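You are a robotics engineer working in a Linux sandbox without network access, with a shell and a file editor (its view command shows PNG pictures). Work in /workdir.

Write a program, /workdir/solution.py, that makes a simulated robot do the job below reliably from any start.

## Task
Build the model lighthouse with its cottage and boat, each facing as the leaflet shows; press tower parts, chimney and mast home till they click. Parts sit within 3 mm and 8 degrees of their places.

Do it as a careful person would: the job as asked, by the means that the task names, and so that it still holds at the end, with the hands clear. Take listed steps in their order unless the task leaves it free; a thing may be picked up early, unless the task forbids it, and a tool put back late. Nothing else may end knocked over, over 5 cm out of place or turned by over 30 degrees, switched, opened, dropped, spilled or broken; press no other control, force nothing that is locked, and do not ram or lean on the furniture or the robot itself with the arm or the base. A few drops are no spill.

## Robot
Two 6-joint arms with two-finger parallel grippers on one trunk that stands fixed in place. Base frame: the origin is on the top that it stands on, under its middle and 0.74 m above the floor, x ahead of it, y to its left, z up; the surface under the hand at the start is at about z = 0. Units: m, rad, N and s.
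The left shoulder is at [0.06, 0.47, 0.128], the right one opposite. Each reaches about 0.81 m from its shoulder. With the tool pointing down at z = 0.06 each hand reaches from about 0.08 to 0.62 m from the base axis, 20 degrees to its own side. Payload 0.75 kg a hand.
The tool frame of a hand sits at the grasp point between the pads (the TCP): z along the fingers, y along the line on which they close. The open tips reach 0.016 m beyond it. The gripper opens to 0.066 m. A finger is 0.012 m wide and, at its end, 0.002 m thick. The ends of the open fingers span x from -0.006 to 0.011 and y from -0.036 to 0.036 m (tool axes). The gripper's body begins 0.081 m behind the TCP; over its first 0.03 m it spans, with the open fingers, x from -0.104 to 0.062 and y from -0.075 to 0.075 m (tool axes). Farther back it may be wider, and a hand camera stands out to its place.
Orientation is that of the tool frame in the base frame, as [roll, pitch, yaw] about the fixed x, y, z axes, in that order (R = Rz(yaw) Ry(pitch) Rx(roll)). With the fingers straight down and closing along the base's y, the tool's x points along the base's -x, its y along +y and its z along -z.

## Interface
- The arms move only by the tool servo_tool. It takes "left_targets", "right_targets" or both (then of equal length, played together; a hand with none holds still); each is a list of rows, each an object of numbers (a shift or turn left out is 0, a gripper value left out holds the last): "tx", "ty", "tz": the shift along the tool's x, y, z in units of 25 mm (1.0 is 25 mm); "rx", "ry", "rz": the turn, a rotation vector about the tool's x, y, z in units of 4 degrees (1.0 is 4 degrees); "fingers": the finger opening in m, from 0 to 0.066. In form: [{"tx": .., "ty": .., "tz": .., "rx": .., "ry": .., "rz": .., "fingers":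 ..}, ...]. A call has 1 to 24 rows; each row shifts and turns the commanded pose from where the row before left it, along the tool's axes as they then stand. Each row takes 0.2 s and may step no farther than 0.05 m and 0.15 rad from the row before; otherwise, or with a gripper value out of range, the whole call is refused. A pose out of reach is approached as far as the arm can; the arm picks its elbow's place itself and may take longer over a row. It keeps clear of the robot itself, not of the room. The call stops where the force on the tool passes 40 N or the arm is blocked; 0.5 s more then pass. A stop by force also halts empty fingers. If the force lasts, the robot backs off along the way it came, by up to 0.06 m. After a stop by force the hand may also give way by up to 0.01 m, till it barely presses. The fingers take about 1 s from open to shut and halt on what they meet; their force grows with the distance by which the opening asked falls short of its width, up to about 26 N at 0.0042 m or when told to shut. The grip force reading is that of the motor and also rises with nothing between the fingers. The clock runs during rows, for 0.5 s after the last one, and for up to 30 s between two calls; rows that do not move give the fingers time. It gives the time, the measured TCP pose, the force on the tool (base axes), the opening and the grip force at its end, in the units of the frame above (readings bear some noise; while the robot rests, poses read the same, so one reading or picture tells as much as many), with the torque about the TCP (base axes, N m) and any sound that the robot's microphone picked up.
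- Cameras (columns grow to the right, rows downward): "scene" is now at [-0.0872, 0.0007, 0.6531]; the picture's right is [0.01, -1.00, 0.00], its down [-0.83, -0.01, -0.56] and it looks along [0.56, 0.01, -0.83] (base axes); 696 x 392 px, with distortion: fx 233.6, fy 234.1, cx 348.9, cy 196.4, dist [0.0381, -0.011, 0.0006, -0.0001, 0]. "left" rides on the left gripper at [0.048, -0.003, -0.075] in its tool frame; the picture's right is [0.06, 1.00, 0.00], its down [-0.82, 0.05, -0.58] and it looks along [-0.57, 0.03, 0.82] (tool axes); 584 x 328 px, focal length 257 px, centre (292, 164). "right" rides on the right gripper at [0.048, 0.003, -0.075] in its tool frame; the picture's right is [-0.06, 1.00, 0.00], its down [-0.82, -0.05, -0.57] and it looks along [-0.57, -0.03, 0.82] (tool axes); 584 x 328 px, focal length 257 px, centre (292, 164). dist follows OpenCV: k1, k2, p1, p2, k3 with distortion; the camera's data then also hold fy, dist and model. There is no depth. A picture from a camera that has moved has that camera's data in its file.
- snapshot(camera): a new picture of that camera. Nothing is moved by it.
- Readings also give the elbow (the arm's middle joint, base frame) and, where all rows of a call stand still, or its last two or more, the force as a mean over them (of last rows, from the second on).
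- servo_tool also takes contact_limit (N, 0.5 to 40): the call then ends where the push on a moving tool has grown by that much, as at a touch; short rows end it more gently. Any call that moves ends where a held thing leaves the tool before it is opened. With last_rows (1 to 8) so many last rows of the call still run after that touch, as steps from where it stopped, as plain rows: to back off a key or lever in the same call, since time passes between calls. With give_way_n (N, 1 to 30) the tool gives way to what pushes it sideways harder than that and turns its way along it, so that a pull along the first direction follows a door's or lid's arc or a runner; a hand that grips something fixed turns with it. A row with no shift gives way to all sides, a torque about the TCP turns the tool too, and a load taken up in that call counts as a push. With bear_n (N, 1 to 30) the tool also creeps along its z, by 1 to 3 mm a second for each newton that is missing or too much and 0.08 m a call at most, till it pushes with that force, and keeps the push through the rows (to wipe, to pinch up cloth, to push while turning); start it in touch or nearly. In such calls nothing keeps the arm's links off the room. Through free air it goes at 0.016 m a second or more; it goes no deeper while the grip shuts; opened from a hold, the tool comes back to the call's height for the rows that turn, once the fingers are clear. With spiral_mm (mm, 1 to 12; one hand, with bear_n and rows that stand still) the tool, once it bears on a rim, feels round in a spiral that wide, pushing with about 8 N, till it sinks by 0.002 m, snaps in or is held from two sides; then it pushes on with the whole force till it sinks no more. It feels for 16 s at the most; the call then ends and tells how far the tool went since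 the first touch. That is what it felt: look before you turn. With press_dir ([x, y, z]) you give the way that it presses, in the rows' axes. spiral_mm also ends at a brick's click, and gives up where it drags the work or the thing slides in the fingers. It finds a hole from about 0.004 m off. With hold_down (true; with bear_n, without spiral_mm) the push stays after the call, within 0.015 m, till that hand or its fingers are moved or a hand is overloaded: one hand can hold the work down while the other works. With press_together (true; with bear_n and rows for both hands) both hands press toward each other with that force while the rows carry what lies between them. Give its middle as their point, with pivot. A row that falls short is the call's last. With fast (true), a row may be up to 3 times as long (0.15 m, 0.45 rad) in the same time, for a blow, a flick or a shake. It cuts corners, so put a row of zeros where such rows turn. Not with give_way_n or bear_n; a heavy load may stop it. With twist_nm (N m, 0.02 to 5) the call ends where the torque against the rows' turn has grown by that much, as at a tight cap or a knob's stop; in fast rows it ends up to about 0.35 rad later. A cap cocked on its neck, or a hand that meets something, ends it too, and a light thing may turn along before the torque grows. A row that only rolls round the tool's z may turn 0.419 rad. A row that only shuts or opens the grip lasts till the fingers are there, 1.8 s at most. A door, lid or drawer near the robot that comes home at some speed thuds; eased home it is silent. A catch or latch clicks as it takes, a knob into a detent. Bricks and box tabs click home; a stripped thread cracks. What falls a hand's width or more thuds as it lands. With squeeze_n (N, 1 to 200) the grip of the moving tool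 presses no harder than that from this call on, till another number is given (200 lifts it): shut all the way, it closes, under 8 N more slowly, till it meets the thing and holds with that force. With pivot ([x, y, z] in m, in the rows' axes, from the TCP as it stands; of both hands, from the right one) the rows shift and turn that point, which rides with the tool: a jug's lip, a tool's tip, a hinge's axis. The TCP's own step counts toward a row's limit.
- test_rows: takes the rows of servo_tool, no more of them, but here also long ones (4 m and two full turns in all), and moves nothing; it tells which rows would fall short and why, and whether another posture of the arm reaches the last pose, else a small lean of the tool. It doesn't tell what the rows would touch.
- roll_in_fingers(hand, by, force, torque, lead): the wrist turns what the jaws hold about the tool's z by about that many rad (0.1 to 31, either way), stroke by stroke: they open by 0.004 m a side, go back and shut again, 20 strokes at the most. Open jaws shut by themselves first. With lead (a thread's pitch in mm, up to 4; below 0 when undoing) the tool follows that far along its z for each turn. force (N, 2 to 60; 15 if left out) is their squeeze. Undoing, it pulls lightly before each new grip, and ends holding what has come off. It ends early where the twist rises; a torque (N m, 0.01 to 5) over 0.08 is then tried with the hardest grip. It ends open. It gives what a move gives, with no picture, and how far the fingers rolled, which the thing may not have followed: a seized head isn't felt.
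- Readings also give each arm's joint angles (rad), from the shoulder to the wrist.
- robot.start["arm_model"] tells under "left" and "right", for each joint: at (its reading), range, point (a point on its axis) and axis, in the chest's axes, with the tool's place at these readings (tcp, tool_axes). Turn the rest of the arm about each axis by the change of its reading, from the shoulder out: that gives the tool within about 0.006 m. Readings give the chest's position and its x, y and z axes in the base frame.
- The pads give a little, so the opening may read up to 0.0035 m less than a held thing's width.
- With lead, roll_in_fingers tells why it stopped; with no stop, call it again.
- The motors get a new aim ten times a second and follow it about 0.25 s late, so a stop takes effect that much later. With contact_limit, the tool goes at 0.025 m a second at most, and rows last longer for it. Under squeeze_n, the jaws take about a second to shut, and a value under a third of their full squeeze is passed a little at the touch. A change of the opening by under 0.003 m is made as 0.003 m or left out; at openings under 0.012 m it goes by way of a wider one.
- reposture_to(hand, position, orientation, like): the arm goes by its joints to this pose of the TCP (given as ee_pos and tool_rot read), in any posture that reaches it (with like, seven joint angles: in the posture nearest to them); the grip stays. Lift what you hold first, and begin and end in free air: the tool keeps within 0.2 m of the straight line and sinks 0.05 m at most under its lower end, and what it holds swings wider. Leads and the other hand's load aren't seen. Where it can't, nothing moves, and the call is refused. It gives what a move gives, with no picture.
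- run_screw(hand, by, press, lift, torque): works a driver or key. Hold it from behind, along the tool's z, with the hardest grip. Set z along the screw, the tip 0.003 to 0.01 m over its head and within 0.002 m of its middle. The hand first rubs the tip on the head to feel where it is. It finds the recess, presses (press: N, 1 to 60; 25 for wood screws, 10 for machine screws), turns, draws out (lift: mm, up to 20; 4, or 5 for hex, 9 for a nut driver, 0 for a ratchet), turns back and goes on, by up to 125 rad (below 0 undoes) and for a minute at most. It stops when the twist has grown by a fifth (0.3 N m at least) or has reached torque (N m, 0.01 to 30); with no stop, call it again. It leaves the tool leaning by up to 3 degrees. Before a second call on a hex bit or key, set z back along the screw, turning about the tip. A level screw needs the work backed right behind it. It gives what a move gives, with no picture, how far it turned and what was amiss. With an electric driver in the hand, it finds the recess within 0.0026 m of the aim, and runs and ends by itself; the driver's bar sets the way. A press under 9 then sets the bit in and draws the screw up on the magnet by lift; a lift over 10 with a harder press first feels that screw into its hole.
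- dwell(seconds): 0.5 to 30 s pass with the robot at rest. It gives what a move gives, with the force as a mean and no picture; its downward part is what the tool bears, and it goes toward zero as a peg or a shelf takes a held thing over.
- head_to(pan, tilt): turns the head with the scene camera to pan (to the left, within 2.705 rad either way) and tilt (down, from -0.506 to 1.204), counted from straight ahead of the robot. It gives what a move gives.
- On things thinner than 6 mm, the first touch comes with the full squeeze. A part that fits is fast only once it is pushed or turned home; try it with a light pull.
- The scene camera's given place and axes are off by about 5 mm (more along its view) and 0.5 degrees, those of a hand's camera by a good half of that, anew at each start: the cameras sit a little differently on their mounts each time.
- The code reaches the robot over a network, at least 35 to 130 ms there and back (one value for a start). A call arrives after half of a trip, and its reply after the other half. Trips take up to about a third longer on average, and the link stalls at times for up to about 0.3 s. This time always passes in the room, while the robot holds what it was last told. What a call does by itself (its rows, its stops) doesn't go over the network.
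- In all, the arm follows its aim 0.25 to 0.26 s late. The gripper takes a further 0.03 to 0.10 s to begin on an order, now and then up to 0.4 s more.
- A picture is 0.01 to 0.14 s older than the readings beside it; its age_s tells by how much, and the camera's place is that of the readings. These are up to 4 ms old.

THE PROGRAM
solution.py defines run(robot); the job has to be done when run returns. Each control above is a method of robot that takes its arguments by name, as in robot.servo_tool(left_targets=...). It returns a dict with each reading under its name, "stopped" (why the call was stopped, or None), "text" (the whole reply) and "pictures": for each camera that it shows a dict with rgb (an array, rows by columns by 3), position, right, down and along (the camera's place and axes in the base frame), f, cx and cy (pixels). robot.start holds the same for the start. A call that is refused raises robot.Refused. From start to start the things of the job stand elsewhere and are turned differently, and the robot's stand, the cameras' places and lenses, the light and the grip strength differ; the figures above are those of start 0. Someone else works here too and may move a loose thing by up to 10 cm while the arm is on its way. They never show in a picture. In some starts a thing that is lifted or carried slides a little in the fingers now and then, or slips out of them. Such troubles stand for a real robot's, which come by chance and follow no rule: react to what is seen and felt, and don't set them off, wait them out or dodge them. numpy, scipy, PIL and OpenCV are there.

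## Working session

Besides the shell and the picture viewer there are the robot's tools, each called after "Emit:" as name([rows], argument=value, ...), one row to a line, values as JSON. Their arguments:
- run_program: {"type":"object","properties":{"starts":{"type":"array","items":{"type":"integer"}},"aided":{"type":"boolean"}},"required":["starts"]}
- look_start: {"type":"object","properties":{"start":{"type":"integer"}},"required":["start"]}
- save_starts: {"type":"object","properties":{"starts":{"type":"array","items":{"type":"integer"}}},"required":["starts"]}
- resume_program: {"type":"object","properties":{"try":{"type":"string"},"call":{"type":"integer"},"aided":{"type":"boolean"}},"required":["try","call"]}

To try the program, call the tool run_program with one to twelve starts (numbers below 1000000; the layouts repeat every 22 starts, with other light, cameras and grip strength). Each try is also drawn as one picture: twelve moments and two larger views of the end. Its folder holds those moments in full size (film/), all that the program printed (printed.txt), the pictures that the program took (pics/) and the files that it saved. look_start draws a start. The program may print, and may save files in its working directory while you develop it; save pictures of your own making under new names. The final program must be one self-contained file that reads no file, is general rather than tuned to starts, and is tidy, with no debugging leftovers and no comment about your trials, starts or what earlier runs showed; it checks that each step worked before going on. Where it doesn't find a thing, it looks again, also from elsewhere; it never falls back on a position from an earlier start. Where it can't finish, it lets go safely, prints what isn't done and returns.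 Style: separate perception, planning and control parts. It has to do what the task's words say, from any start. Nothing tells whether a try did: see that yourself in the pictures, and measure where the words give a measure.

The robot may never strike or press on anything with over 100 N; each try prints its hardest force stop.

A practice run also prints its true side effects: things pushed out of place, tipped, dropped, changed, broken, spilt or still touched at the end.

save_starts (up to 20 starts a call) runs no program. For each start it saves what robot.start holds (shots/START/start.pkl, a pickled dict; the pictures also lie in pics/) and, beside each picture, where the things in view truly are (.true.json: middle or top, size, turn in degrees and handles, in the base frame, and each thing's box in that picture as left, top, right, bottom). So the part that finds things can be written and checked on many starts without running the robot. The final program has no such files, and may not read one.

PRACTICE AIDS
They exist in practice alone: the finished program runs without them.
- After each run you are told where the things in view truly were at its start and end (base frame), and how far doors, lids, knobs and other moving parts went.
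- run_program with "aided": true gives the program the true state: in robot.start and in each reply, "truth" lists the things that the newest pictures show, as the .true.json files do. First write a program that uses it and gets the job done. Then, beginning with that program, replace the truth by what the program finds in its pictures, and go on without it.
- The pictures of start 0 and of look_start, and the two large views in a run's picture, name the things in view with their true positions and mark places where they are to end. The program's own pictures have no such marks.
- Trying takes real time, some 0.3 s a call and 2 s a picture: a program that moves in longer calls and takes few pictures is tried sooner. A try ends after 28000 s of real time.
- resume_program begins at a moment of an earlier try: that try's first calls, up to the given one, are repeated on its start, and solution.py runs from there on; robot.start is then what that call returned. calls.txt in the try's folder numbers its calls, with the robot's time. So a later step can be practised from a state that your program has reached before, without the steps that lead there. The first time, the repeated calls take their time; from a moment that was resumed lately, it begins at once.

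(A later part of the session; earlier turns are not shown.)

```bash
cd /workdir && cat src/60_room.py src/64_holds.py
```

```text
# ======================================================================================
# Planning: what is in the way
# ======================================================================================

FAR = 0.04    # wider gaps aren't told apart
LEEWAY = np.array([0.1, 0.07, 0.1, 0.2, 0.08, 0.2])    # plans keep so far from the limits of the joints

# Balls that fill the links of an arm: x, y, z and radius
UPPER_BALLS = np.array([(0, 0, z, 28) for z in (100, 140, 180, 220, 255)] + [(0, 0, 290, 48), (60, 0, 300, 56)]) * MM
FORE_BALLS = np.array([(0, 0, 55, 45), (0, 0, 105, 34), (0, 0, 150, 34), (0, 0, 200, 38), (0, 0, 250, 38), (0, 0, 300, 42)]) * MM
HAND_BALLS = np.array([(0, 0, -165, 40), (0, 0, -130, 40), (-82, 0, -115, 32), (-50, 0, -122, 30)] + [
    (x, y * side, z, radius) for x, y, z, radius in ((46, 9, -90, 20), (0, 22, -105, 32), (0, 57, -98, 26))
    for side in (1, -1)]) * MM
FINGER_BALLS = np.array([(2.5 + x * side, y, z, radius) for side in (1, -1) for x, y, z, radius in (
    (5, 1, 15, 1), (5, 2, 9, 2.5), (5.5, 3.5, 0, 4), (6, 5.5, -12, 6), (7, 8, -27, 9), (8, 11, -45, 12), (8, 14, -65, 16))]) * MM


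def hand_balls(opening):
    finger = FINGER_BALLS + (0, opening / 2, 0, 0)
    return np.vstack([HAND_BALLS, finger, finger * (1, -1, 1, 1)])


@lru_cache
def piece_balls(kind):
    points = kind.mesh.scatter(50)[0]
    return np.c_[points, np.full(len(points), 0.15 * kind.mesh.radius)]


def carried(pose, balls):
    centres = apply(pose, balls[:, :3])
    return np.concatenate([centres, np.broadcast_to(balls[:, 3:], centres.shape[:-1] + (1,))], -1)


def arm_balls(tool, joints, hand):
    """The balls of an arm at these joint readings; hand are those that ride with the tool."""
    return np.concatenate([carried(link, balls) for link, balls in zip(tool.links_at(joints), (UPPER_BALLS, FORE_BALLS, hand))], -2)


def arm_solids(tool):
    upper, fore, hand = tool.links_at(tool.joints)
    return [block(70, 90, 0, 335, pose=upper), block(84, 100, -45, 340, radius=40, pose=fore),
            block(170, 150, -170, -70, (-20, 0), 40, hand), block(40, 100, -70, 18, pose=hand)]


class Room:
    """Everything that one arm has to keep clear of."""

    def __init__(self, world, without=(), arm=None):
        self.ground, self.groups = world.ground, []
        for thing in world.present():
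            if thing not in without:
                self.add([(thing.placed() @ pose, half, radius) for pose, half, radius in thing.kind.solids])
        for shoulder in SHOULDER.values():
            self.add([drum(110, 0, 90, shoulder[:2] / MM)])
        if arm is not None:
            self.add(arm_solids(world.tools[arm]))

    def add(self, solids):
        middles = np.array([pose[:3, 3] for pose, _, _ in solids])
        extents = np.array([np.abs(pose[:3, :3]) @ half for pose, half, _ in solids])
        self.groups.append(((middles - extents).min(0), (middles + extents).max(0),
                            [(inverse(pose), half, radius) for pose, half, radius in solids]))

    def gaps(self, balls):
        """How far each ball is from the nearest obstacle."""
        points, radii = balls[..., :3].reshape(-1, 3), balls[..., 3].ravel()
        distances = np.minimum(self.ground.distance(points), FAR + radii)
        lows, highs = points.T - distances, points.T + distances
        for low, high, solids in self.groups:
            near = np.flatnonzero(((highs > low[:, None]) & (lows < high[:, None])).all(0))
            for to_solid, half, radius in solids if len(near) else ():
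                outside = np.abs(apply(to_solid, points[near])) - half
                beside = norm(np.maximum(outside[:, :2] + radius, 0)) - radius
                distances[near] = np.minimum(distances[near], np.hypot(np.maximum(beside, 0), np.maximum(outside[:, 2], 0)))
        return (distances - radii).reshape(balls.shape[:-1])


def riding_balls(world, side):
    """The balls of a hand as it is now, and of what it holds."""
    held = [carried(thing.pose, piece_balls(thing.kind)) for thing in world.held(side)]
    return np.vstack([hand_balls(world.openings[side]), *held])


def shortfall(value, wanted, span):
    return (np.maximum(wanted - value, 0) / span) ** 2


def strain(joints):
    """How awkward a posture is; infinite where it is too near the limits."""
    cost = (shortfall(joints[..., 2], 0.95, 0.3) + shortfall(joints[..., 4], 0.65, 0.25) + shortfall(-joints[..., 4], -1.7, 0.3)
            + 0.15 * joints[..., 3] ** 2 + 0.05 * joints[..., 5] ** 2)
    return np.where(((joints > LOWEST + LEEWAY) & (joints < HIGHEST - LEEWAY)).all(-1), cost, np.inf)


# ======================================================================================
# Planning: paths
# ======================================================================================

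TRAVEL = np.array([0.5, 0.5, 0.4, 0.2, 0.2, 0.1])    # about so far the hand moves with each radian of a joint


def between(start, end, step=0.012):
    return np.linspace(start, end, int(np.abs(end - start) @ TRAVEL / step) + 2)


def plan_path(world, side, goal, margin=0.02):
    """Joint angles to go through to reach the goal. The margin is kept except close to both ends."""
    tool, room, hand = world.tools[side], Room(world, world.held(side), OTHER[side]), riding_balls(world, side)
    ends = arm_balls(tool, np.array([tool.joints, goal]), hand)
    end_gaps = room.gaps(ends)

    def free(path):
        balls = arm_balls(tool, path, hand)
        needed = (end_gaps[:, None] + 0.25 * norm(balls[..., :3] - ends[:, None, :, :3])).min(0)
        return (room.gaps(balls) > np.minimum(needed, margin) - 2 * MM).all(1)

    if free(between(tool.joints, goal)).all():
        return [goal]
    random = np.random.default_rng(0)
    for scatter in (0.5, 1, 2):
        nodes = tool.joints + np.clip(random.uniform(-0.3, 1.3, (150, 1)), 0, 1) * (goal - tool.joints)
        nodes += scatter * random.random((150, 1)) * random.normal((0, -0.6, 0.2, 0, 0, 0), (0.25, 0.4, 0.5, 0.3, 0.4, 0.2), (150, 6))
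        nodes = np.vstack([tool.joints, goal, nodes[within_range(nodes) & free(nodes)][:70]])
        lengths, checked = norm((nodes[:, None] - nodes) * TRAVEL) + 0.03, set()
        for _ in range(400):
            total, next_node = dijkstra(lengths, indices=1, return_predecessors=True)
            if np.isinf(total[0]):
                break
            route = [0]
            while route[-1] != 1:
                route.append(next_node[route[-1]])
            for a, b in zip(route, route[1:]):
                if (a, b) not in checked and not free(between(nodes[a], nodes[b])).all():
                    lengths[a, b] = lengths[b, a] = np.inf
                    break
                checked.add((a, b))
            else:
                return list(nodes[route[1:]])
    if margin > 0.008:
        return plan_path(world, side, goal, margin / 2)
    raise Trouble(f"there is no free path for the {side} arm")


# ======================================================================================
# Planning: viewpoints
# ======================================================================================

CLEAR_RAY = np.array([-0.42, 0, 0.907])    # in the tool frame: along it the hand's camera looks out between open fingertips


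def plan_view(world, sides, target, distance, merit, margin=0.025):
    """The arm and the joint angles for a look at a target; merit rates lines of sight. None if there is no way."""
    azimuths, leans = np.meshgrid(np.arange(0, 360, 15) * DEG, np.arange(-40, 56, 7.5) * DEG)
    rotations = np.tile(leaning(azimuths.ravel(), leans.ravel()), (3, 1, 1))
    scales = np.repeat([1, 1.25, 1.6], azimuths.size)
    sights = rotations @ CLEAR_RAY
    eyes = target - sights * (distance * scales)[:, None]
    best = (np.inf, None)
    for side in sides:
        tool, room = world.tools[side], Room(world, world.held(side), OTHER[side] if world.held(OTHER[side]) else None)
        joints = tool.joints_for(frame(eyes - rotations @ world.mounts[side][:3, 3], rotations))
        cost = 0.3 * strain(joints) + 2 * (scales - 1) - merit(sights) + 0.5 * norm((joints - tool.joints) * TRAVEL)
        fit = np.flatnonzero(np.isfinite(cost))
        if len(fit):
            clear = room.gaps(arm_balls(tool, joints[fit], riding_balls(world, side))).min(1) > margin
            line = np.linspace(eyes[fit], target - sights[fit] * 0.06, 16, axis=1)
            hidden = room.gaps(np.pad(line, ((0, 0), (0, 0), (0, 1)), constant_values=0.008)).min(1) < 0
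            cost = np.where(clear, cost[fit] + 3 * hidden, np.inf)
            if cost.min() < best[0]:
                best = (cost.min(), (side, joints[fit[cost.argmin()]]))
    return best[1]
# ======================================================================================
# Planning: grasps and regrasps
# ======================================================================================

STIFFNESS = np.array([50, 370, 330, 40, 145, 40])   # of the joints, in N m / rad
PAD = np.array([2.5, 0, 16]) * MM                   # the middle of the fingers' ends in the tool frame
TIP_CORNERS = PAD + np.array([(-6, 0, 0), (6, 0, 0)]) * MM
CARRYING_LEAN, PRESSING_LEAN = 62 * DEG, 92 * DEG   # so far the fingers may lean from straight down
REGRASP = 4                                         # the cost of one more move


@dataclass(eq=False)
class Hold:
    """A way to grip a piece."""
    tool: np.ndarray        # in the piece's frame
    contact: np.ndarray     # likewise, midway between the pads
    width: float
    exact: bool             # the piece stays as it is when the fingers close
    cost: float


def level_from_above(upward, lean=CARRYING_LEAN):
    """Whether a tool points down enough and closes level; upward is the vertical in the tool's frame."""
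    return (upward[..., 2] < -np.cos(lean)) & (np.abs(upward[..., 1]) < 0.14)


def hold_at(contact, rotation, bite, resting):
    """The tool's pose with a contact so far behind the fingertips, raised to keep them off the ground in all resting poses."""
    tool = frame(contact - rotation @ (PAD - UP * bite), rotation)
    for rest in resting:
        if level_from_above(rest[2, :3] @ rotation):
            tool = shifted(tool, rest[2, :3] * max(2.2 * MM - apply(rest @ tool, TIP_CORNERS)[:, 2].min(), 0))
    return tool


@lru_cache
def exact_holds(kind):
    resting = [pose for rest in rests(kind) for pose in (spun(kind, rest) if abs(rest[2, 2]) < 0.97 else [rest])]
    return [Hold(hold_at(np.array(contact) * MM, rotation, bite * MM, resting), np.array(contact) * MM, width * MM, True, cost)
            for cost, grips in ((0, kind.grips), (2.5, kind.spare_grips)) for azimuth, width, contact, bite in grips
            for rotation in leaning(azimuth * DEG, np.arange(-180, 180, 5) * DEG)]


def pinches(kind, pose):
    """Rough holds from all round, in the middle and at the near end, good enough to shift a piece on the ground."""
    pose, middle = spun(kind, pose)[0], np.array(kind.grips[0][2]) * MM
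    rest, hull = shifted(pose, -UP * apply(pose, kind.mesh.hull)[:, 2].min()), kind.mesh.hull - middle
    holds = []
    for azimuth in np.arange(0, 360, 10) * DEG:
        ahead, across = turn(2, azimuth).T[:2] @ pose[:3, :3]
        width, near = 2 * np.abs(hull @ across).max(), (hull @ ahead).min() + 0.015
        for shift in ([0, near] if near < -0.005 else [0]) if width < WIDE_OPEN - 0.006 else []:
            contact = middle + shift * ahead
            holds += [Hold(hold_at(contact, rotation, 3 * MM, [rest]), contact, width, False, 1.5 - 60 * shift)
                      for rotation in pose[:3, :3].T @ leaning(azimuth, np.array([0, 20, 35, 42, 47, 50, 53, 56]) * DEG)]
    return holds


def opening_for(width, fitting=False):
    return min(width + (0.009 if fitting else 0.016), WIDE_OPEN)


def approach(kind, tool, fitting):
    """The shifts from a tool's pose at a piece to the station just over it, and to the one clear of it."""
    back = -tool[..., :3, 2]
    sideways = back[..., 2:] < np.cos(CARRYING_LEAN + 0.5 * DEG)
    over = np.where(sideways, 0.03 * back, UP * ((kind.rise + 14) if fitting else 20) * MM)
    return over, over + np.where(sideways | fitting, 0.04 * back, 0.025 * back + 0.03 * UP)


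def yielding(side, joints, force):
    """How far the joints give under a force that the fingertips exert."""
    matrix = jacobian(side, joints)
    torque = np.cross(forward(side, joints)[..., :3, :3] @ (PAD / 2), force)
    return ((matrix[..., :3, :] * force[:, None]).sum(-2) + (matrix[..., 3:, :] * torque[..., None]).sum(-2)) / STIFFNESS


def spun(kind, pose):
    """The poses of a piece that differ from this one only by its symmetry, as far as they suit a level grip."""
    if not kind.round:
        return pose @ frame(rotation=turn(2, np.arange(kind.fold) * 2 * np.pi / kind.fold))
    angles = np.arange(0, 360, 10) * DEG if abs(pose[2, 2]) > 0.97 else np.arctan2(pose[2, 1], pose[2, 0]) + np.array([0, np.pi])
    poses = pose @ frame(rotation=turn(2, angles))
    if kind.reversible and pose[2, 2] < 0.97:
        return np.r_[poses, poses @ frame(2 * kind.mesh.middle, turn(1, np.pi))]
    return poses


@dataclass
class Move:
    """One arm takes a piece from where it is and puts it elsewhere."""
    thing: Thing
    side: str
    hold: Hold
    source: np.ndarray      # the poses of the piece; a round one is turned about its axis to suit the hold
    target: np.ndarray
    final: bool             # the target is its seat


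class Station:
    """A place where a piece is picked up or put down, fitted or only pressed, with the cost for each arm and hold."""

    def __init__(self, world, thing, holds, pose, fitting=False, pressing=False):
        self.world, self.thing, self.holds, self.checked = world, thing, holds, False
        self.fitting, self.pressing = fitting, pressing
        self.poses = spun(thing.kind, pose)
        held, exact = np.array([hold.tool for hold in holds]), np.array([hold.exact for hold in holds])
        as_it_lies = (self.poses[:, 2, :3] @ spun(thing.kind, thing.placed())[0, 2, :3] > 0.99) & (not fitting)
        level = level_from_above(self.poses[:, 2, :3] @ held[:, :3, :3], PRESSING_LEAN if pressing else CARRYING_LEAN)
        self.hold, self.spin = np.nonzero(level & (exact[:, None] | as_it_lies))
        self.tools = self.poses[self.spin] @ held[self.hold]
        self.shifts = [0 * UP, *approach(thing.kind, self.tools, fitting)]
        self.joints = {side: np.array([world.tools[side].joints_for(shifted(self.tools, shift)) for shift in self.shifts])
                       for side in SIDES}
        self.costs = {side: self.posture_costs(side) + np.array([hold.cost for hold in holds])[self.hold] for side in SIDES}

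    def posture_costs(self, side):
        joints = self.joints[side]
        lean = np.arctan2(-self.tools[:, 2, 0], -self.tools[:, 2, 2])
        cost = strain(joints).max(0) + np.where(np.ptp(joints, axis=0).max(1) < 0.9, 0, np.inf)
        if self.pressing:
            cost += (lean / (50 * DEG)) ** 2 + 2 * (lean > CARRYING_LEAN)
        else:
            cost += ((lean - 22 * DEG) / ((30 if self.fitting else 50) * DEG)) ** 2
        if (self.fitting or self.pressing) and self.thing.kind.clicks:
            cost += (norm(yielding(side, joints[0], -20 * UP)) / 0.045) ** 2
        return np.where(np.isfinite(cost), cost, np.inf)

    def check(self, least=0.0):
        """Adds the cost of coming close to other things; gaps under the least aren't allowed."""
        room, widths = Room(self.world, without=[self.thing]), np.array([hold.width for hold in self.holds])[self.hold].round(3)
        for side in SIDES:
            for width in np.unique(widths[np.isfinite(self.costs[side])]):
                some = np.flatnonzero(np.isfinite(self.costs[side]) & (widths == width))
                joints = self.joints[side][:, some]
                hand = np.vstack([hand_balls(opening_for(width, self.fitting)), hand_balls(width)[len(HAND_BALLS):]])
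                balls = arm_balls(self.world.tools[side], np.r_[joints, [joints[1:].mean(0)]], hand)
                gaps = room.gaps(balls).min(0)
                wanted = 3 * MM + 0.35 * balls[0, ..., 3]
                lifted = carried(shifted(self.poses[self.spin[some]], self.shifts[2][some]), piece_balls(self.thing.kind))
                load = FAR if self.pressing else room.gaps(lifted).min(1)
                self.costs[side][some] += np.where((gaps.min(1) > least) & (load > 0), shortfall(gaps, wanted, wanted).sum(1)
                                                   + shortfall(load, 0.015, 0.015), np.inf)
        self.checked = True

    def table(self):
        """The least cost for each arm and hold."""
        table = np.full((2, len(self.holds)), np.inf)
        for row, side in zip(table, SIDES):
            np.minimum.at(row, self.hold, self.costs[side])
        return table.ravel()

    def pose_for(self, side, hold):
        return self.poses[self.spin[np.where(self.hold == hold, self.costs[side], np.inf).argmin()]]


def free_spots(world, thing, count=14):
    """Level places on the table and the trays, spread over the arms' reach, where a piece can be put with room around it."""
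    places, radius = ground_grid(0.01), thing.kind.mesh.radius
    reaches = np.array([norm((places - SHOULDER[side])[:, :2]) for side in SIDES])
    keep = world.ground.firm(places, radius + 0.04) & (reaches.min(0) > 0.33) & (reaches.min(0) < 0.7)
    places, shared = places[keep], reaches.max(0)[keep] < 0.72
    places[:, 2] = world.floor(places)
    room = Room(world, without=[thing])
    ring = np.c_[turn(2, np.arange(12) * 30 * DEG)[:, 0] * (radius + 0.008), np.full(12, MM)]
    even = room.gaps(carried(frame(places + 0.008 * UP), np.r_[ring, ring * (0.5, 0.5, 1, 1)])).min(1) > 0.006
    even &= np.ptp(world.floor((places[:, None] + ring[:, :3]).reshape(-1, 3)).reshape(len(places), -1), axis=1) == 0
    even &= places[:, 2] < SEA_TOP * MM / 2
    places, shared = places[even], shared[even]
    space = room.gaps(carried(frame(places + 0.03 * UP), ring * (1.5, 1.5, 1, 0))).mean(1)
    spots, apart = [], np.full(len(places), 0.15)
    while len(spots) < count and len(places) and apart.max() > 0.02:
        spots.append(places[(apart * (1 + shared) * space ** 2).argmax()])
        apart = np.minimum(apart, norm(places - spots[-1]))
    return spots


def spare_stations(world, thing, holds, resting, suitable=lambda spot: True):
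    return [Station(world, thing, holds, shifted(pose, spot)) for spot in filter(suitable, free_spots(world, thing))
            for rest in resting for pose in orientations(thing.kind, rest, 30)]


def nearest_rest(kind, pose):
    """The resting pose that has the same side down as this pose."""
    return max(rests(kind), key=lambda rest: -abs(rest[2, 2] - pose[2, 2]) if kind.round else rest[2, :3] @ pose[2, :3])


def first_move(source, ways, goals, penalties=0):
    """The cost and the first move of the cheapest chain from the source, maybe by way of other stations, to one of the goals."""
    stations = [source, *ways, *goals]
    tables = np.array([station.table() for station in stations]) + penalties
    while True:
        to_go = np.where(np.arange(len(stations)) > len(ways), 0, np.inf)
        for _ in range(4):
            to_go = np.minimum(to_go, REGRASP + (tables + (tables + to_go[:, None]).min(0)).min(1))
        if np.isinf(to_go[0]):
            return np.inf, None
        holds, chain, onward = [], [0], (tables + to_go[:, None]).min(0)
        while to_go[chain[-1]]:
            holds.append((tables[chain[-1]] + onward).argmin())
            chain.append((tables[:, holds[-1]] + to_go).argmin())
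        unchecked = [index for index in chain if not stations[index].checked]
        if not unchecked:
            side, hold = divmod(holds[0], len(source.holds))
            side, target = SIDES[side], stations[chain[1]]
            return to_go[0], Move(source.thing, side, source.holds[hold], source.pose_for(side, hold),
                                  target.pose_for(side, hold), target.fitting)
        for index in unchecked:
            stations[index].check()
            tables[index] = stations[index].table() + penalties


def shunned(holds, failed):
    """Extra costs for the holds that are like those of moves that have failed."""
    axes = np.array([hold.tool[:3, 2] for hold in holds])
    costs = np.zeros((len(SIDES), len(holds)))
    for move in failed:
        costs[SIDES.index(move.side)] += 1.5 * (axes @ move.hold.tool[:3, 2] > 0.99)
    return costs.ravel()


def stable_rests(kind):
    """The resting poses in which a piece can be left; the beacon stands upright only in its holder."""
    return rests(kind)[1:2] if kind.stand == "holder" else [
        rest for rest in rests(kind) if (np.abs(np.abs(rest[2, :3]).max() - 1) < 0.01 and not (kind.lathed and rest[2, 2] < -0.9))]


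def move_to_seat(world, thing, failed):
    """The next move that brings a piece toward its seat: straight there, or to another place if no one hold does well.

    A piece whose facing matters is first stood up, so that it can be seen.
    """
    kind, pose, holds = thing.kind, thing.placed(), exact_holds(thing.kind)

    def goals():
        if kind.facings > 1 and not thing.upright() and not world.on_peg(thing):
            return spare_stations(world, thing, holds, rests(kind)[:1])
        return [Station(world, thing, holds, world.seat(kind), True)]

    cost, move = first_move(Station(world, thing, holds, pose), [], goals(), shunned(holds, failed))
    if cost < 2 * REGRASP + 3 or world.on_peg(thing):
        return move
    holds, resting = holds + pinches(kind, pose), stable_rests(kind)
    ways = spare_stations(world, thing, holds, resting[:1] if thing.upright() else resting)
    return first_move(Station(world, thing, holds, pose), ways, goals(), shunned(holds, failed))[1]


def move_aside(world, thing, place):
    """A move that takes a piece well away from a place."""
    holds = exact_holds(thing.kind)
    goals = spare_stations(world, thing, holds, [nearest_rest(thing.kind, thing.placed())], lambda spot: norm(spot - place) > 0.24)
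    return first_move(Station(world, thing, holds, thing.placed()), [], goals)[1]


def plan_move(world, thing, failed=()):
    """The next move for a piece; if it can't be reached, one that takes a loose piece out of the way."""
    move, place = move_to_seat(world, thing, failed), thing.middle()
    for other in world.near(place, 0.22):
        if move is None and other is not thing and other.kind.on and other.parent is None:
            other.lost = True
            helps = move_to_seat(world, thing, failed) is not None
            other.lost = False
            move = move_aside(world, other, place) if helps else None
    if move is None:
        raise Trouble(f"no arm can bring the {thing.name} to its place")
    return move


def plan_press(world, thing, failed=()):
    """A grip on a piece that is on its peg; from the side if other pieces stand on it."""
    holds = exact_holds(thing.kind)
    station = Station(world, thing, holds, thing.placed(), pressing=True)
    station.check()
    costs = station.table() + shunned(holds, failed)
    if np.isinf(costs.min()):
        raise Trouble(f"no arm can get at the {thing.name} to press it")
    side, hold = divmod(costs.argmin(), len(holds))
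    pose = station.pose_for(SIDES[side], hold)
    return Move(thing, SIDES[side], holds[hold], pose, pose, True)


def plan_onward(world, move, seat):
    """The rest of a move, with the piece just as the fingers now have it: to its seat if wanted and possible, else to the ground."""
    thing, side = move.thing, move.side
    hold = Hold(inverse(thing.pose), move.hold.contact, move.hold.width, True, 0)
    for resting in [None] * seat + [stable_rests(thing.kind)[:1], rests(thing.kind), [thing.placed()]]:
        stations = [Station(world, thing, [hold], world.seat(thing.kind), True)] if resting is None else spare_stations(
            world, thing, [hold], [lying(thing.kind, -rest[2, :3]) for rest in resting])
        for station in stations:
            station.check(-3 * MM)
        best = min(stations, key=lambda station: station.costs[side].min(initial=np.inf), default=None)
        if best and np.isfinite(best.costs[side].min(initial=np.inf)):
            return Move(thing, side, hold, move.source, best.pose_for(side, 0), best.fitting)
    raise Trouble(f"there is no place to put the {thing.name} down")
```

```bash
cd /workdir && cat src/70_arm.py src/80_scout.py
```

```text
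# ======================================================================================
# Control: one arm
# ======================================================================================

ROW_SHIFT, ROW_TURN = 0.025, 4 * DEG
LAG_RISING = np.array([3, -8, 0, 8, 7, 8]) * 0.001    # by so much the command leads a joint whose angle grows
LAG_FALLING = np.array([-3, -31, -12, -8, -7, -8]) * 0.001
LAG_RESTING = (LAG_RISING + LAG_FALLING) / 2
SHOULDER_SLACK = (-0.024, -0.009)    # a shoulder whose command leads it by anything between these stays put


class Arm:
    """Moves one soft arm, keeping track of the pose that it has been told to take."""

    def __init__(self, robot, world, side):
        self.robot, self.world, self.side, self.tool = robot, world, side, world.tools[side]
        self.command = reading(robot.start, side)
        self.aim = self.tool.joints    # where the joints are meant to be
        self.reply = robot.start

    def digest(self, reply):
        for side in SIDES:
            self.world.tools[side].note(joints_in(reply, side))
            self.world.openings[side] = reply[side + "_opening"]
        self.reply = self.world.hear(reply)
        if reply["stopped"]:
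            self.command, self.aim = reading(reply, self.side), self.tool.joints
            raise Trouble(reply["stopped"])

    def send(self, commands, fingers=None):
        """Plays commanded joint angles as rows."""
        poses = [self.command]
        for pose in forward(self.side, np.array(commands)):
            last, step = poses[-1], difference(pose, poses[-1])
            count = int(max(norm(step[:3]) / 0.048, norm(step[3:]) / 0.145)) + 1
            poses += [nudge(last, step * share) for share in np.arange(1, count + 1) / count]
        for first in range(0, len(poses) - 1, 24):
            batch = poses[first:first + 25]
            steps = [difference(inverse(last) @ pose, np.eye(4)) / np.repeat([ROW_SHIFT, ROW_TURN], 3) for last, pose in zip(batch, batch[1:])]
            rows = [dict(zip(("tx", "ty", "tz", "rx", "ry", "rz"), step.tolist())) for step in steps]
            if fingers is not None:
                rows[0]["fingers"] = float(np.clip(fingers, 0, WIDE_OPEN))
            reply = self.robot.servo_tool(**{self.side + "_targets": rows})
            self.command = batch[-1]
            self.digest(reply)

    def sync(self, command):
        """Sets the command outright by the robot's own joint move, as rows only ever add to it."""
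        pose = forward(self.side, command)
        try:
            reply = self.robot.reposture_to(hand=self.side, position=pose[:3, 3].tolist(), like=np.insert(command, 2, 0).tolist(),
                                            orientation=Rotation.from_matrix(pose[:3, :3]).as_euler("xyz").tolist())
        except self.robot.Refused:
            return
        self.command = pose
        self.digest(reply)

    def commanded(self):
        joints = backward(self.side, self.command)
        return joints if np.abs(joints - self.tool.joints).max() < 0.6 else self.tool.joints

    def sweep(self, start, end, pace, eased=False):
        """Commands along the straight line between two sets of joint angles, at most a pace apart."""
        if not np.isfinite(end).all():
            raise Trouble(f"the {self.side} arm can't reach so far")
        count = 1
        while True:
            shares = np.linspace(0, 1, count + 1)
            line = start + (end - start) * (shares - eased * np.sin(2 * np.pi * shares) / 9)[:, None]
            poses = forward(self.side, line)
            steps = np.array([difference(after, before) for before, after in zip(poses, poses[1:])])
            excess = max(norm(steps[:, :3]).max() / pace, norm(steps[:, 3:]).max() / min(6 * pace, 0.14))
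            if excess <= 1:
                return list(line[1:])
            count = max(count + 1, int(count * excess))

    def follow(self, path, pace=0.04):
        """Moves through sets of joint angles, leading each joint by what its friction will hold back."""
        commands, start = [self.commanded()], self.tool.joints
        for end in path:
            lag = np.where(np.abs(end - start) < 0.002, commands[-1] - start, np.where(end > start, LAG_RISING, LAG_FALLING))
            commands += self.sweep(commands[-1], start + lag, 0.03)
            commands += self.sweep(start + lag, end + lag, pace, eased=True)
            start = end
        self.aim = start
        self.send(commands[1:])

    def travel(self, goal):
        """Goes to these joint angles round whatever is in the way."""
        if not np.isfinite(goal).all():
            raise Trouble(f"the {self.side} arm can't reach so far")
        self.follow(plan_path(self.world, self.side, goal))
        self.sync(self.commanded())

    def creep(self, aim):
        """A short step that also makes up for most of the error left by the last."""
        command = self.commanded() + aim - self.aim + 0.6 * (self.aim - self.tool.joints)
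        way = aim[1] - self.tool.joints[1]
        if abs(way) > 0.003:
            command[1] = max(command[1], aim[1] + SHOULDER_SLACK[1]) if way > 0 else min(command[1], aim[1] + SHOULDER_SLACK[0])
        self.aim = aim
        self.command_to(command)

    def command_to(self, command):
        self.send(self.sweep(self.commanded(), command, 0.005))

    def relax(self):
        """Stops pushing, and stays where it is."""
        self.aim = self.tool.joints
        self.command_to(self.aim + LAG_RESTING)

    def force(self):
        return norm(np.array(self.reply[self.side + "_contact_force"]))

    def error(self):
        """How far the fingertips are from where they are meant to be."""
        return apply(self.tool.placed(), PAD / 2) - apply(self.tool.at(self.aim), PAD / 2)

    def grip(self, opening):
        self.send([self.commanded()] * 2, fingers=opening)

    def shoot(self):
        return self.world.take(self.world.hear(self.robot.snapshot(camera=self.side))["pictures"][self.side], self.side)


class Stroke:
    """Lowers and lifts the tool by the shoulder, whose lag tells the force, while the waist and the wrist steer it sideways."""

    STEERING = [0, 1, 3, 4]
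    BREAKAWAY = 0.006    # beyond the lag at which the shoulder comes to rest

    def __init__(self, arm):
        self.arm, self.stay = arm, arm.commanded()

    def matrix(self):
        return jacobian(self.arm.side, self.arm.tool.joints)[:3]

    def landing(self, point, height):
        """Where the shoulder takes a point of the tool when it lowers it to a height."""
        way = self.matrix()[:, 1]
        return (point + way * (height - point[2]) / way[2])[:2]

    def steer(self, shift):
        self.stay[self.STEERING] += np.linalg.pinv(self.matrix()[:, self.STEERING]) @ shift

    def send(self, lag, brace=0):
        command = self.stay + brace
        command[1] = self.arm.tool.joints[1] + lag
        self.arm.aim = self.arm.tool.joints
        self.arm.command_to(command)

    def push(self, force, borne):
        """Sinks by a little, or pushes with this force. The other joints are braced for the force that is borne."""
        per_newton = yielding(self.arm.side, self.arm.tool.joints, -UP)
        self.send(LAG_RISING[1] + self.BREAKAWAY + force * per_newton[1], borne * per_newton)

    def lift(self, effort):
        self.send(LAG_FALLING[1] - effort * self.BREAKAWAY)
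# ======================================================================================
# Control: looking around
# ======================================================================================

HEAD_POSES = ((0, 0.9), (0.3, 0.75), (-0.3, 0.75), (0, 1.15), (0, 0.55))    # pan and tilt
SEARCH_PLACES = ((0.62, 0.25), (0.65, 0.05), (0.42, 0.3), (0.38, 0.05), (0.42, -0.3), (0.62, -0.3), (0.65, -0.1),
                 (0.5, 0.5), (0.25, 0.2), (0.25, -0.2), (0.5, -0.5))
STANDINGS = ((0.2, spread(1.5 * MM, 3 * DEG)), (1, spread(3 * MM, 7 * DEG)), (1, spread(6 * MM, 18 * DEG)))    # share of the peg's height, doubt
FACING_EVIDENCE = 150    # in pixels times log odds
PARKED = np.array([0.0, -0.25, 1.55, 0, 1.3, 0])


def oblique_and_new(target, shots, slant=35 * DEG, fronts=np.zeros((1, 3))):
    """Rates lines of sight: best are those at a slant, well apart from the earlier shots' and against the fronts."""
    earlier = np.reshape([shot.sight(target) for shot in shots], (-1, 3))

    def merit(sights):
        apart = np.arccos(np.clip(sights @ earlier.T, -1, 1)).min(1, initial=1.2)
        return 3 * apart - ((np.arccos(-sights[:, 2]) - slant) / (18 * DEG)) ** 2 + 9 * np.maximum(-sights @ fronts.T, 0).mean(1)
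    return merit


class Scout:
    """Takes the cameras where they are needed, and keeps the world up to date."""

    def __init__(self, robot, world, arms):
        self.robot, self.world, self.arms = robot, world, arms
        self.blanks = {kind: [] for kind in PARTS}    # places where a close look didn't find a part

    def park(self, side):
        if np.abs(self.arms[side].tool.joints - PARKED).max() > 0.15:
            self.arms[side].travel(PARKED)

    def call(self, side):
        """Gives an arm the table to itself."""
        if not self.world.held(OTHER[side]):
            self.park(OTHER[side])
        return self.arms[side]

    def overview(self, pan, tilt):
        self.world.hear(self.robot.head_to(pan=pan, tilt=tilt))
        return View(self.world.hear(self.robot.snapshot(camera="scene"))["pictures"]["scene"])

    def spot(self, view, kind, names, allowed):
        """Looks for large things of one kind in a picture of the whole table."""
        world = self.world
        for guess in [] if all(map(world.knows, names)) else guess_places(world, [view], kind, [np.eye(4)], allowed, len(names) + 1):
            wanted = [name for name in names if not world.knows(name)]
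            if wanted and guess.score > 0.38 and not any(clashes(guess, thing) for thing in world.present()):
                world.put(wanted[0], kind, guess.pose, resting_doubt(kind, guess.pose, 10 * MM, 1.5 * DEG))
        return all(map(world.knows, names))

    def survey_table(self):
        """Finds the leaflet's stand, gets the arms out of the picture, and finds the island, the trays and any clutter."""
        world = self.world
        for pose in HEAD_POSES:
            if world.knows("leaflet") or self.spot(self.overview(*pose), KINDS["leaflet"], ["leaflet"], lambda places: places[:, 0] < 0.45):
                break
        for side in SIDES:
            self.park(side)
        for pose in HEAD_POSES:
            view = self.overview(*pose)
            if self.spot(view, KINDS["island"], ["island"], in_workspace):
                complete = self.spot(view, KINDS["tray"], ["first tray", "second tray"], lambda places: world.ground.firm(places, 0.05))
                world.ground.survey(view, world.present(), world.things["island"].middle())
                if complete:
                    return
        if not world.knows("island"):
            raise Trouble("the island isn't to be seen")

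    def look(self, arm, things, shifted=()):
        """Takes a picture and fits things in it, in this order; shifted tells how far some may have been shifted."""
        shot = arm.shoot()
        for thing in dict.fromkeys(things):
            self.world.sight(shot, thing, dict(shifted).get(thing))
        return shot

    def visit(self, sides, target, distance, merit):
        """Takes a hand's camera to a view of a target; gives the arm, or None."""
        plan = plan_view(self.world, [side for side in sides if not self.world.held(side)], target, distance, merit)
        if plan is None:
            return None
        arm = self.call(plan[0])
        if self.world.openings[arm.side] < WIDE_OPEN - 0.004:
            arm.grip(WIDE_OPEN)
        with suppress(Trouble):
            arm.travel(plan[1])
            return arm
        return None

    def survey_kit(self):
        """Looks at the island and the trays with both hands, which also shows where the hands truly are."""
        world, shots = self.world, []
        for side in SIDES:
            fixtures = [thing for thing in world.present() if thing.kind.name in ("island", "tray")]
            for thing in fixtures:
                if thing.kind.name == "island" or thing.placed()[1, 3] * SHOULDER[side][1] > 0:
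                    target, earlier = thing.placed()[:3, 3], []
                    for _ in range(2):
                        arm = self.visit([side], target, 0.16 + 0.85 * thing.kind.mesh.radius, oblique_and_new(target, earlier))
                        if arm is not None:
                            earlier.append(self.look(arm, [thing] + [other for other in fixtures if other is not thing]))
                    shots += earlier
        return shots

    def landmarks(self, place, but=None):
        """The known things around a place by which a camera can tell where it is, the island first."""
        things = [thing for thing in self.world.near(place, 0.13) if thing is not but and thing.kind.name != "leaflet"]
        return [self.world.things["island"]] + things[:7]

    def audit(self, shot):
        """Marks the loose things that a shot should show, but doesn't, as lost. Gives those that matter."""
        gone = [thing for thing in shot.absent if thing.parent is None]
        for thing in gone:
            thing.lost = True
        return [thing for thing in gone if thing.kind.on or thing.kind.large]

    def possible(self, kind, places):
        """Whether a part is worth looking for at these places."""
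        blanks = np.reshape(self.blanks[kind], (-1, 1, 3))
        reach = np.min([norm((places - SHOULDER[side])[:, :2]) for side in SIDES], 0)
        return self.world.ground.firm(places, 0) & (reach > 0.22) & (norm((places - blanks)[..., :2]) > 0.02).all(0)

    def take_stock(self):
        """Finds all parts; those that aren't clear from afar get a closer look."""
        world = self.world
        for thing, score in identify(world, world.views(self.survey_kit()), first_rests, self.possible, (0.55, 0.4)).items():
            if score < 0.55:
                self.examine(thing)
        self.search(first_rests)
        for thing in world.present():
            if thing.kind.stand and thing.upright():
                place = thing.placed()[:3, 3] * (1, 1, 0)
                world.put(thing.kind.stand, KINDS[thing.kind.stand], frame(place + UP * world.floor(place[None])), spread(MM, DEG), thing)

    def examine(self, thing):
        """Looks at a loose piece from close by till it is clear how it lies and faces, or that it isn't there."""
        world, kind, shots, fronts, place = self.world, thing.kind, [], np.zeros((1, 3)), thing.middle()
        for _ in range(5):
            arm = self.visit(SIDES, place, 0.15, oblique_and_new(place, shots, 40 * DEG, fronts))
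            if arm is None:
                break
            shots.append(self.look(arm, self.landmarks(place, thing)))
            if len(shots) <= 2:
                score = recognise(world, world.views(shots), thing, place)
                if thing.lost or (len(shots) == 1 and (score < 0.6 or not thing.upright())):
                    continue
            elif thing.lost:
                break
            clear = True
            if kind.facings > 1 and thing.upright():
                poses, scores = facings(world, world.views(shots), thing)
                likely = poses[scores > -FACING_EVIDENCE]
                thing.pose, fronts = poses[scores.argmax()], -likely[:, :3, 1]
                clear = (likely[:, :3, 0] @ thing.pose[:3, 0]).min() > np.cos(12 * DEG)
            if (world.sight(shots[-1], thing) or 0) > GOOD_FIT and clear:
                break
        thing.examined = not thing.lost
        if thing.lost:
            self.blanks[kind].append(place)

    def inspect(self, thing):
        """Looks from two sides how a piece stands at its place. It is lost if it isn't there."""
        world, shots, place = self.world, [], self.world.own_seat(thing)[:3, 3]
        if world.clicked(thing):
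            return world.reseat(thing, 0, STANDINGS[0][1])
        thing.lost, thing.suspect, thing.home = True, False, False
        for _ in range(2):
            arm = self.visit(SIDES, place, 0.17, oblique_and_new(place, shots, 60 * DEG))
            if arm is None:
                break
            shots.append(self.look(arm, self.landmarks(place)))
            for height, doubt in STANDINGS if thing.lost else ():
                world.reseat(thing, height * thing.kind.depth * MM, doubt)
                thing.lost = (world.sight(shots[-1], thing) or 0) < GOOD_FIT
                if not thing.lost:
                    break
            else:
                world.sight(shots[-1], thing) if thing.known() else None
        thing.examined = not thing.lost

    def accept(self, thing):
        """Enters that a piece sits in its place."""
        world, support = self.world, self.world.things[thing.kind.on]
        play = (0.15 * DEG, 0.15 * DEG, 1.5 * DEG) if thing.kind.clicks else (0.3 * DEG, 0.3 * DEG, 3 * DEG)
        world.belief.measure(thing, support, world.own_seat(thing), np.linalg.inv(spread(0.3 * MM, play)))
        thing.home, thing.suspect = True, False

    def review(self):
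        """Looks again at the pieces that no click holds. Those that have left their places become suspect."""
        world = self.world
        for root in [kind for kind in PARTS if kind.on == "island" and not kind.clicks]:
            things = [thing for thing in world.fitted() if stack(thing.kind)[0] is root and not thing.kind.clicks]
            place = things[-1].middle()
            arm = self.visit(SIDES, place, 0.19, oblique_and_new(place, [], 50 * DEG))
            if arm is not None:
                shot = self.look(arm, self.landmarks(place) + things, dict.fromkeys(things, STANDINGS[1][1]))
                for thing in things:
                    if thing in shot.absent or not world.sits(thing):
                        thing.home, thing.suspect = False, True

    def search(self, resting):
        """Looks for the missing parts: around the places where they were last seen, and then all over the table."""
        world, shots, lasts, visits = self.world, [], {}, Counter()
        places = [np.array([x, y, 0]) for x, y in SEARCH_PLACES]
        while places:
            missing = [kind for kind in PARTS if not world.knows(kind.name)]
            if not missing:
                return
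            for kind in missing:
                if kind.name in world.things and not self.blanks[kind]:
                    lasts.setdefault(kind, world.things[kind.name].middle() * (1, 1, 0))
            kind = min(missing, key=lambda kind: visits[kind] + 3 * (kind not in lasts))
            places.sort(key=lambda place: norm(place - lasts.get(kind, place)))
            target = lasts[kind] if kind in lasts and visits[kind] < 3 else places.pop(0)
            visits[kind] += 1
            arm = self.visit(SIDES, target, 0.26, oblique_and_new(target, shots[-2:], 25 * DEG))
            if arm is not None:
                shots.append(self.look(arm, self.landmarks(target)))
                self.audit(shots[-1])
                self.find_fixtures()
                thresholds = (0.5, 0.2) if len(shots) > 1 else (0.6,)
                for thing in identify(world, world.views(shots[-2:]), resting, self.possible, thresholds):
                    self.examine(thing)

    def find_fixtures(self):
        """Finds the island and the trays again if any of them has been moved."""
        moved = [thing for thing in self.world.things.values() if thing.lost and thing.kind.large]
        if moved:
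            self.survey_table()
        for thing in moved:
            target, shots = thing.middle(), []
            for _ in range(2 * thing.known()):
                arm = self.visit(SIDES, target, 0.3, oblique_and_new(target, shots))
                if arm is not None:
                    shots.append(self.look(arm, [thing] + self.landmarks(target)))
            if not thing.known():
                del self.world.things[thing.name]

    def find_missing(self):
        self.find_fixtures()
        for _ in range(2):
            self.blanks = {kind: [] for kind in PARTS}
            self.search(rests)
        for kind in PARTS:
            if not self.world.knows(kind.name):
                raise GiveUp(f"the {kind.name} isn't to be found")
```

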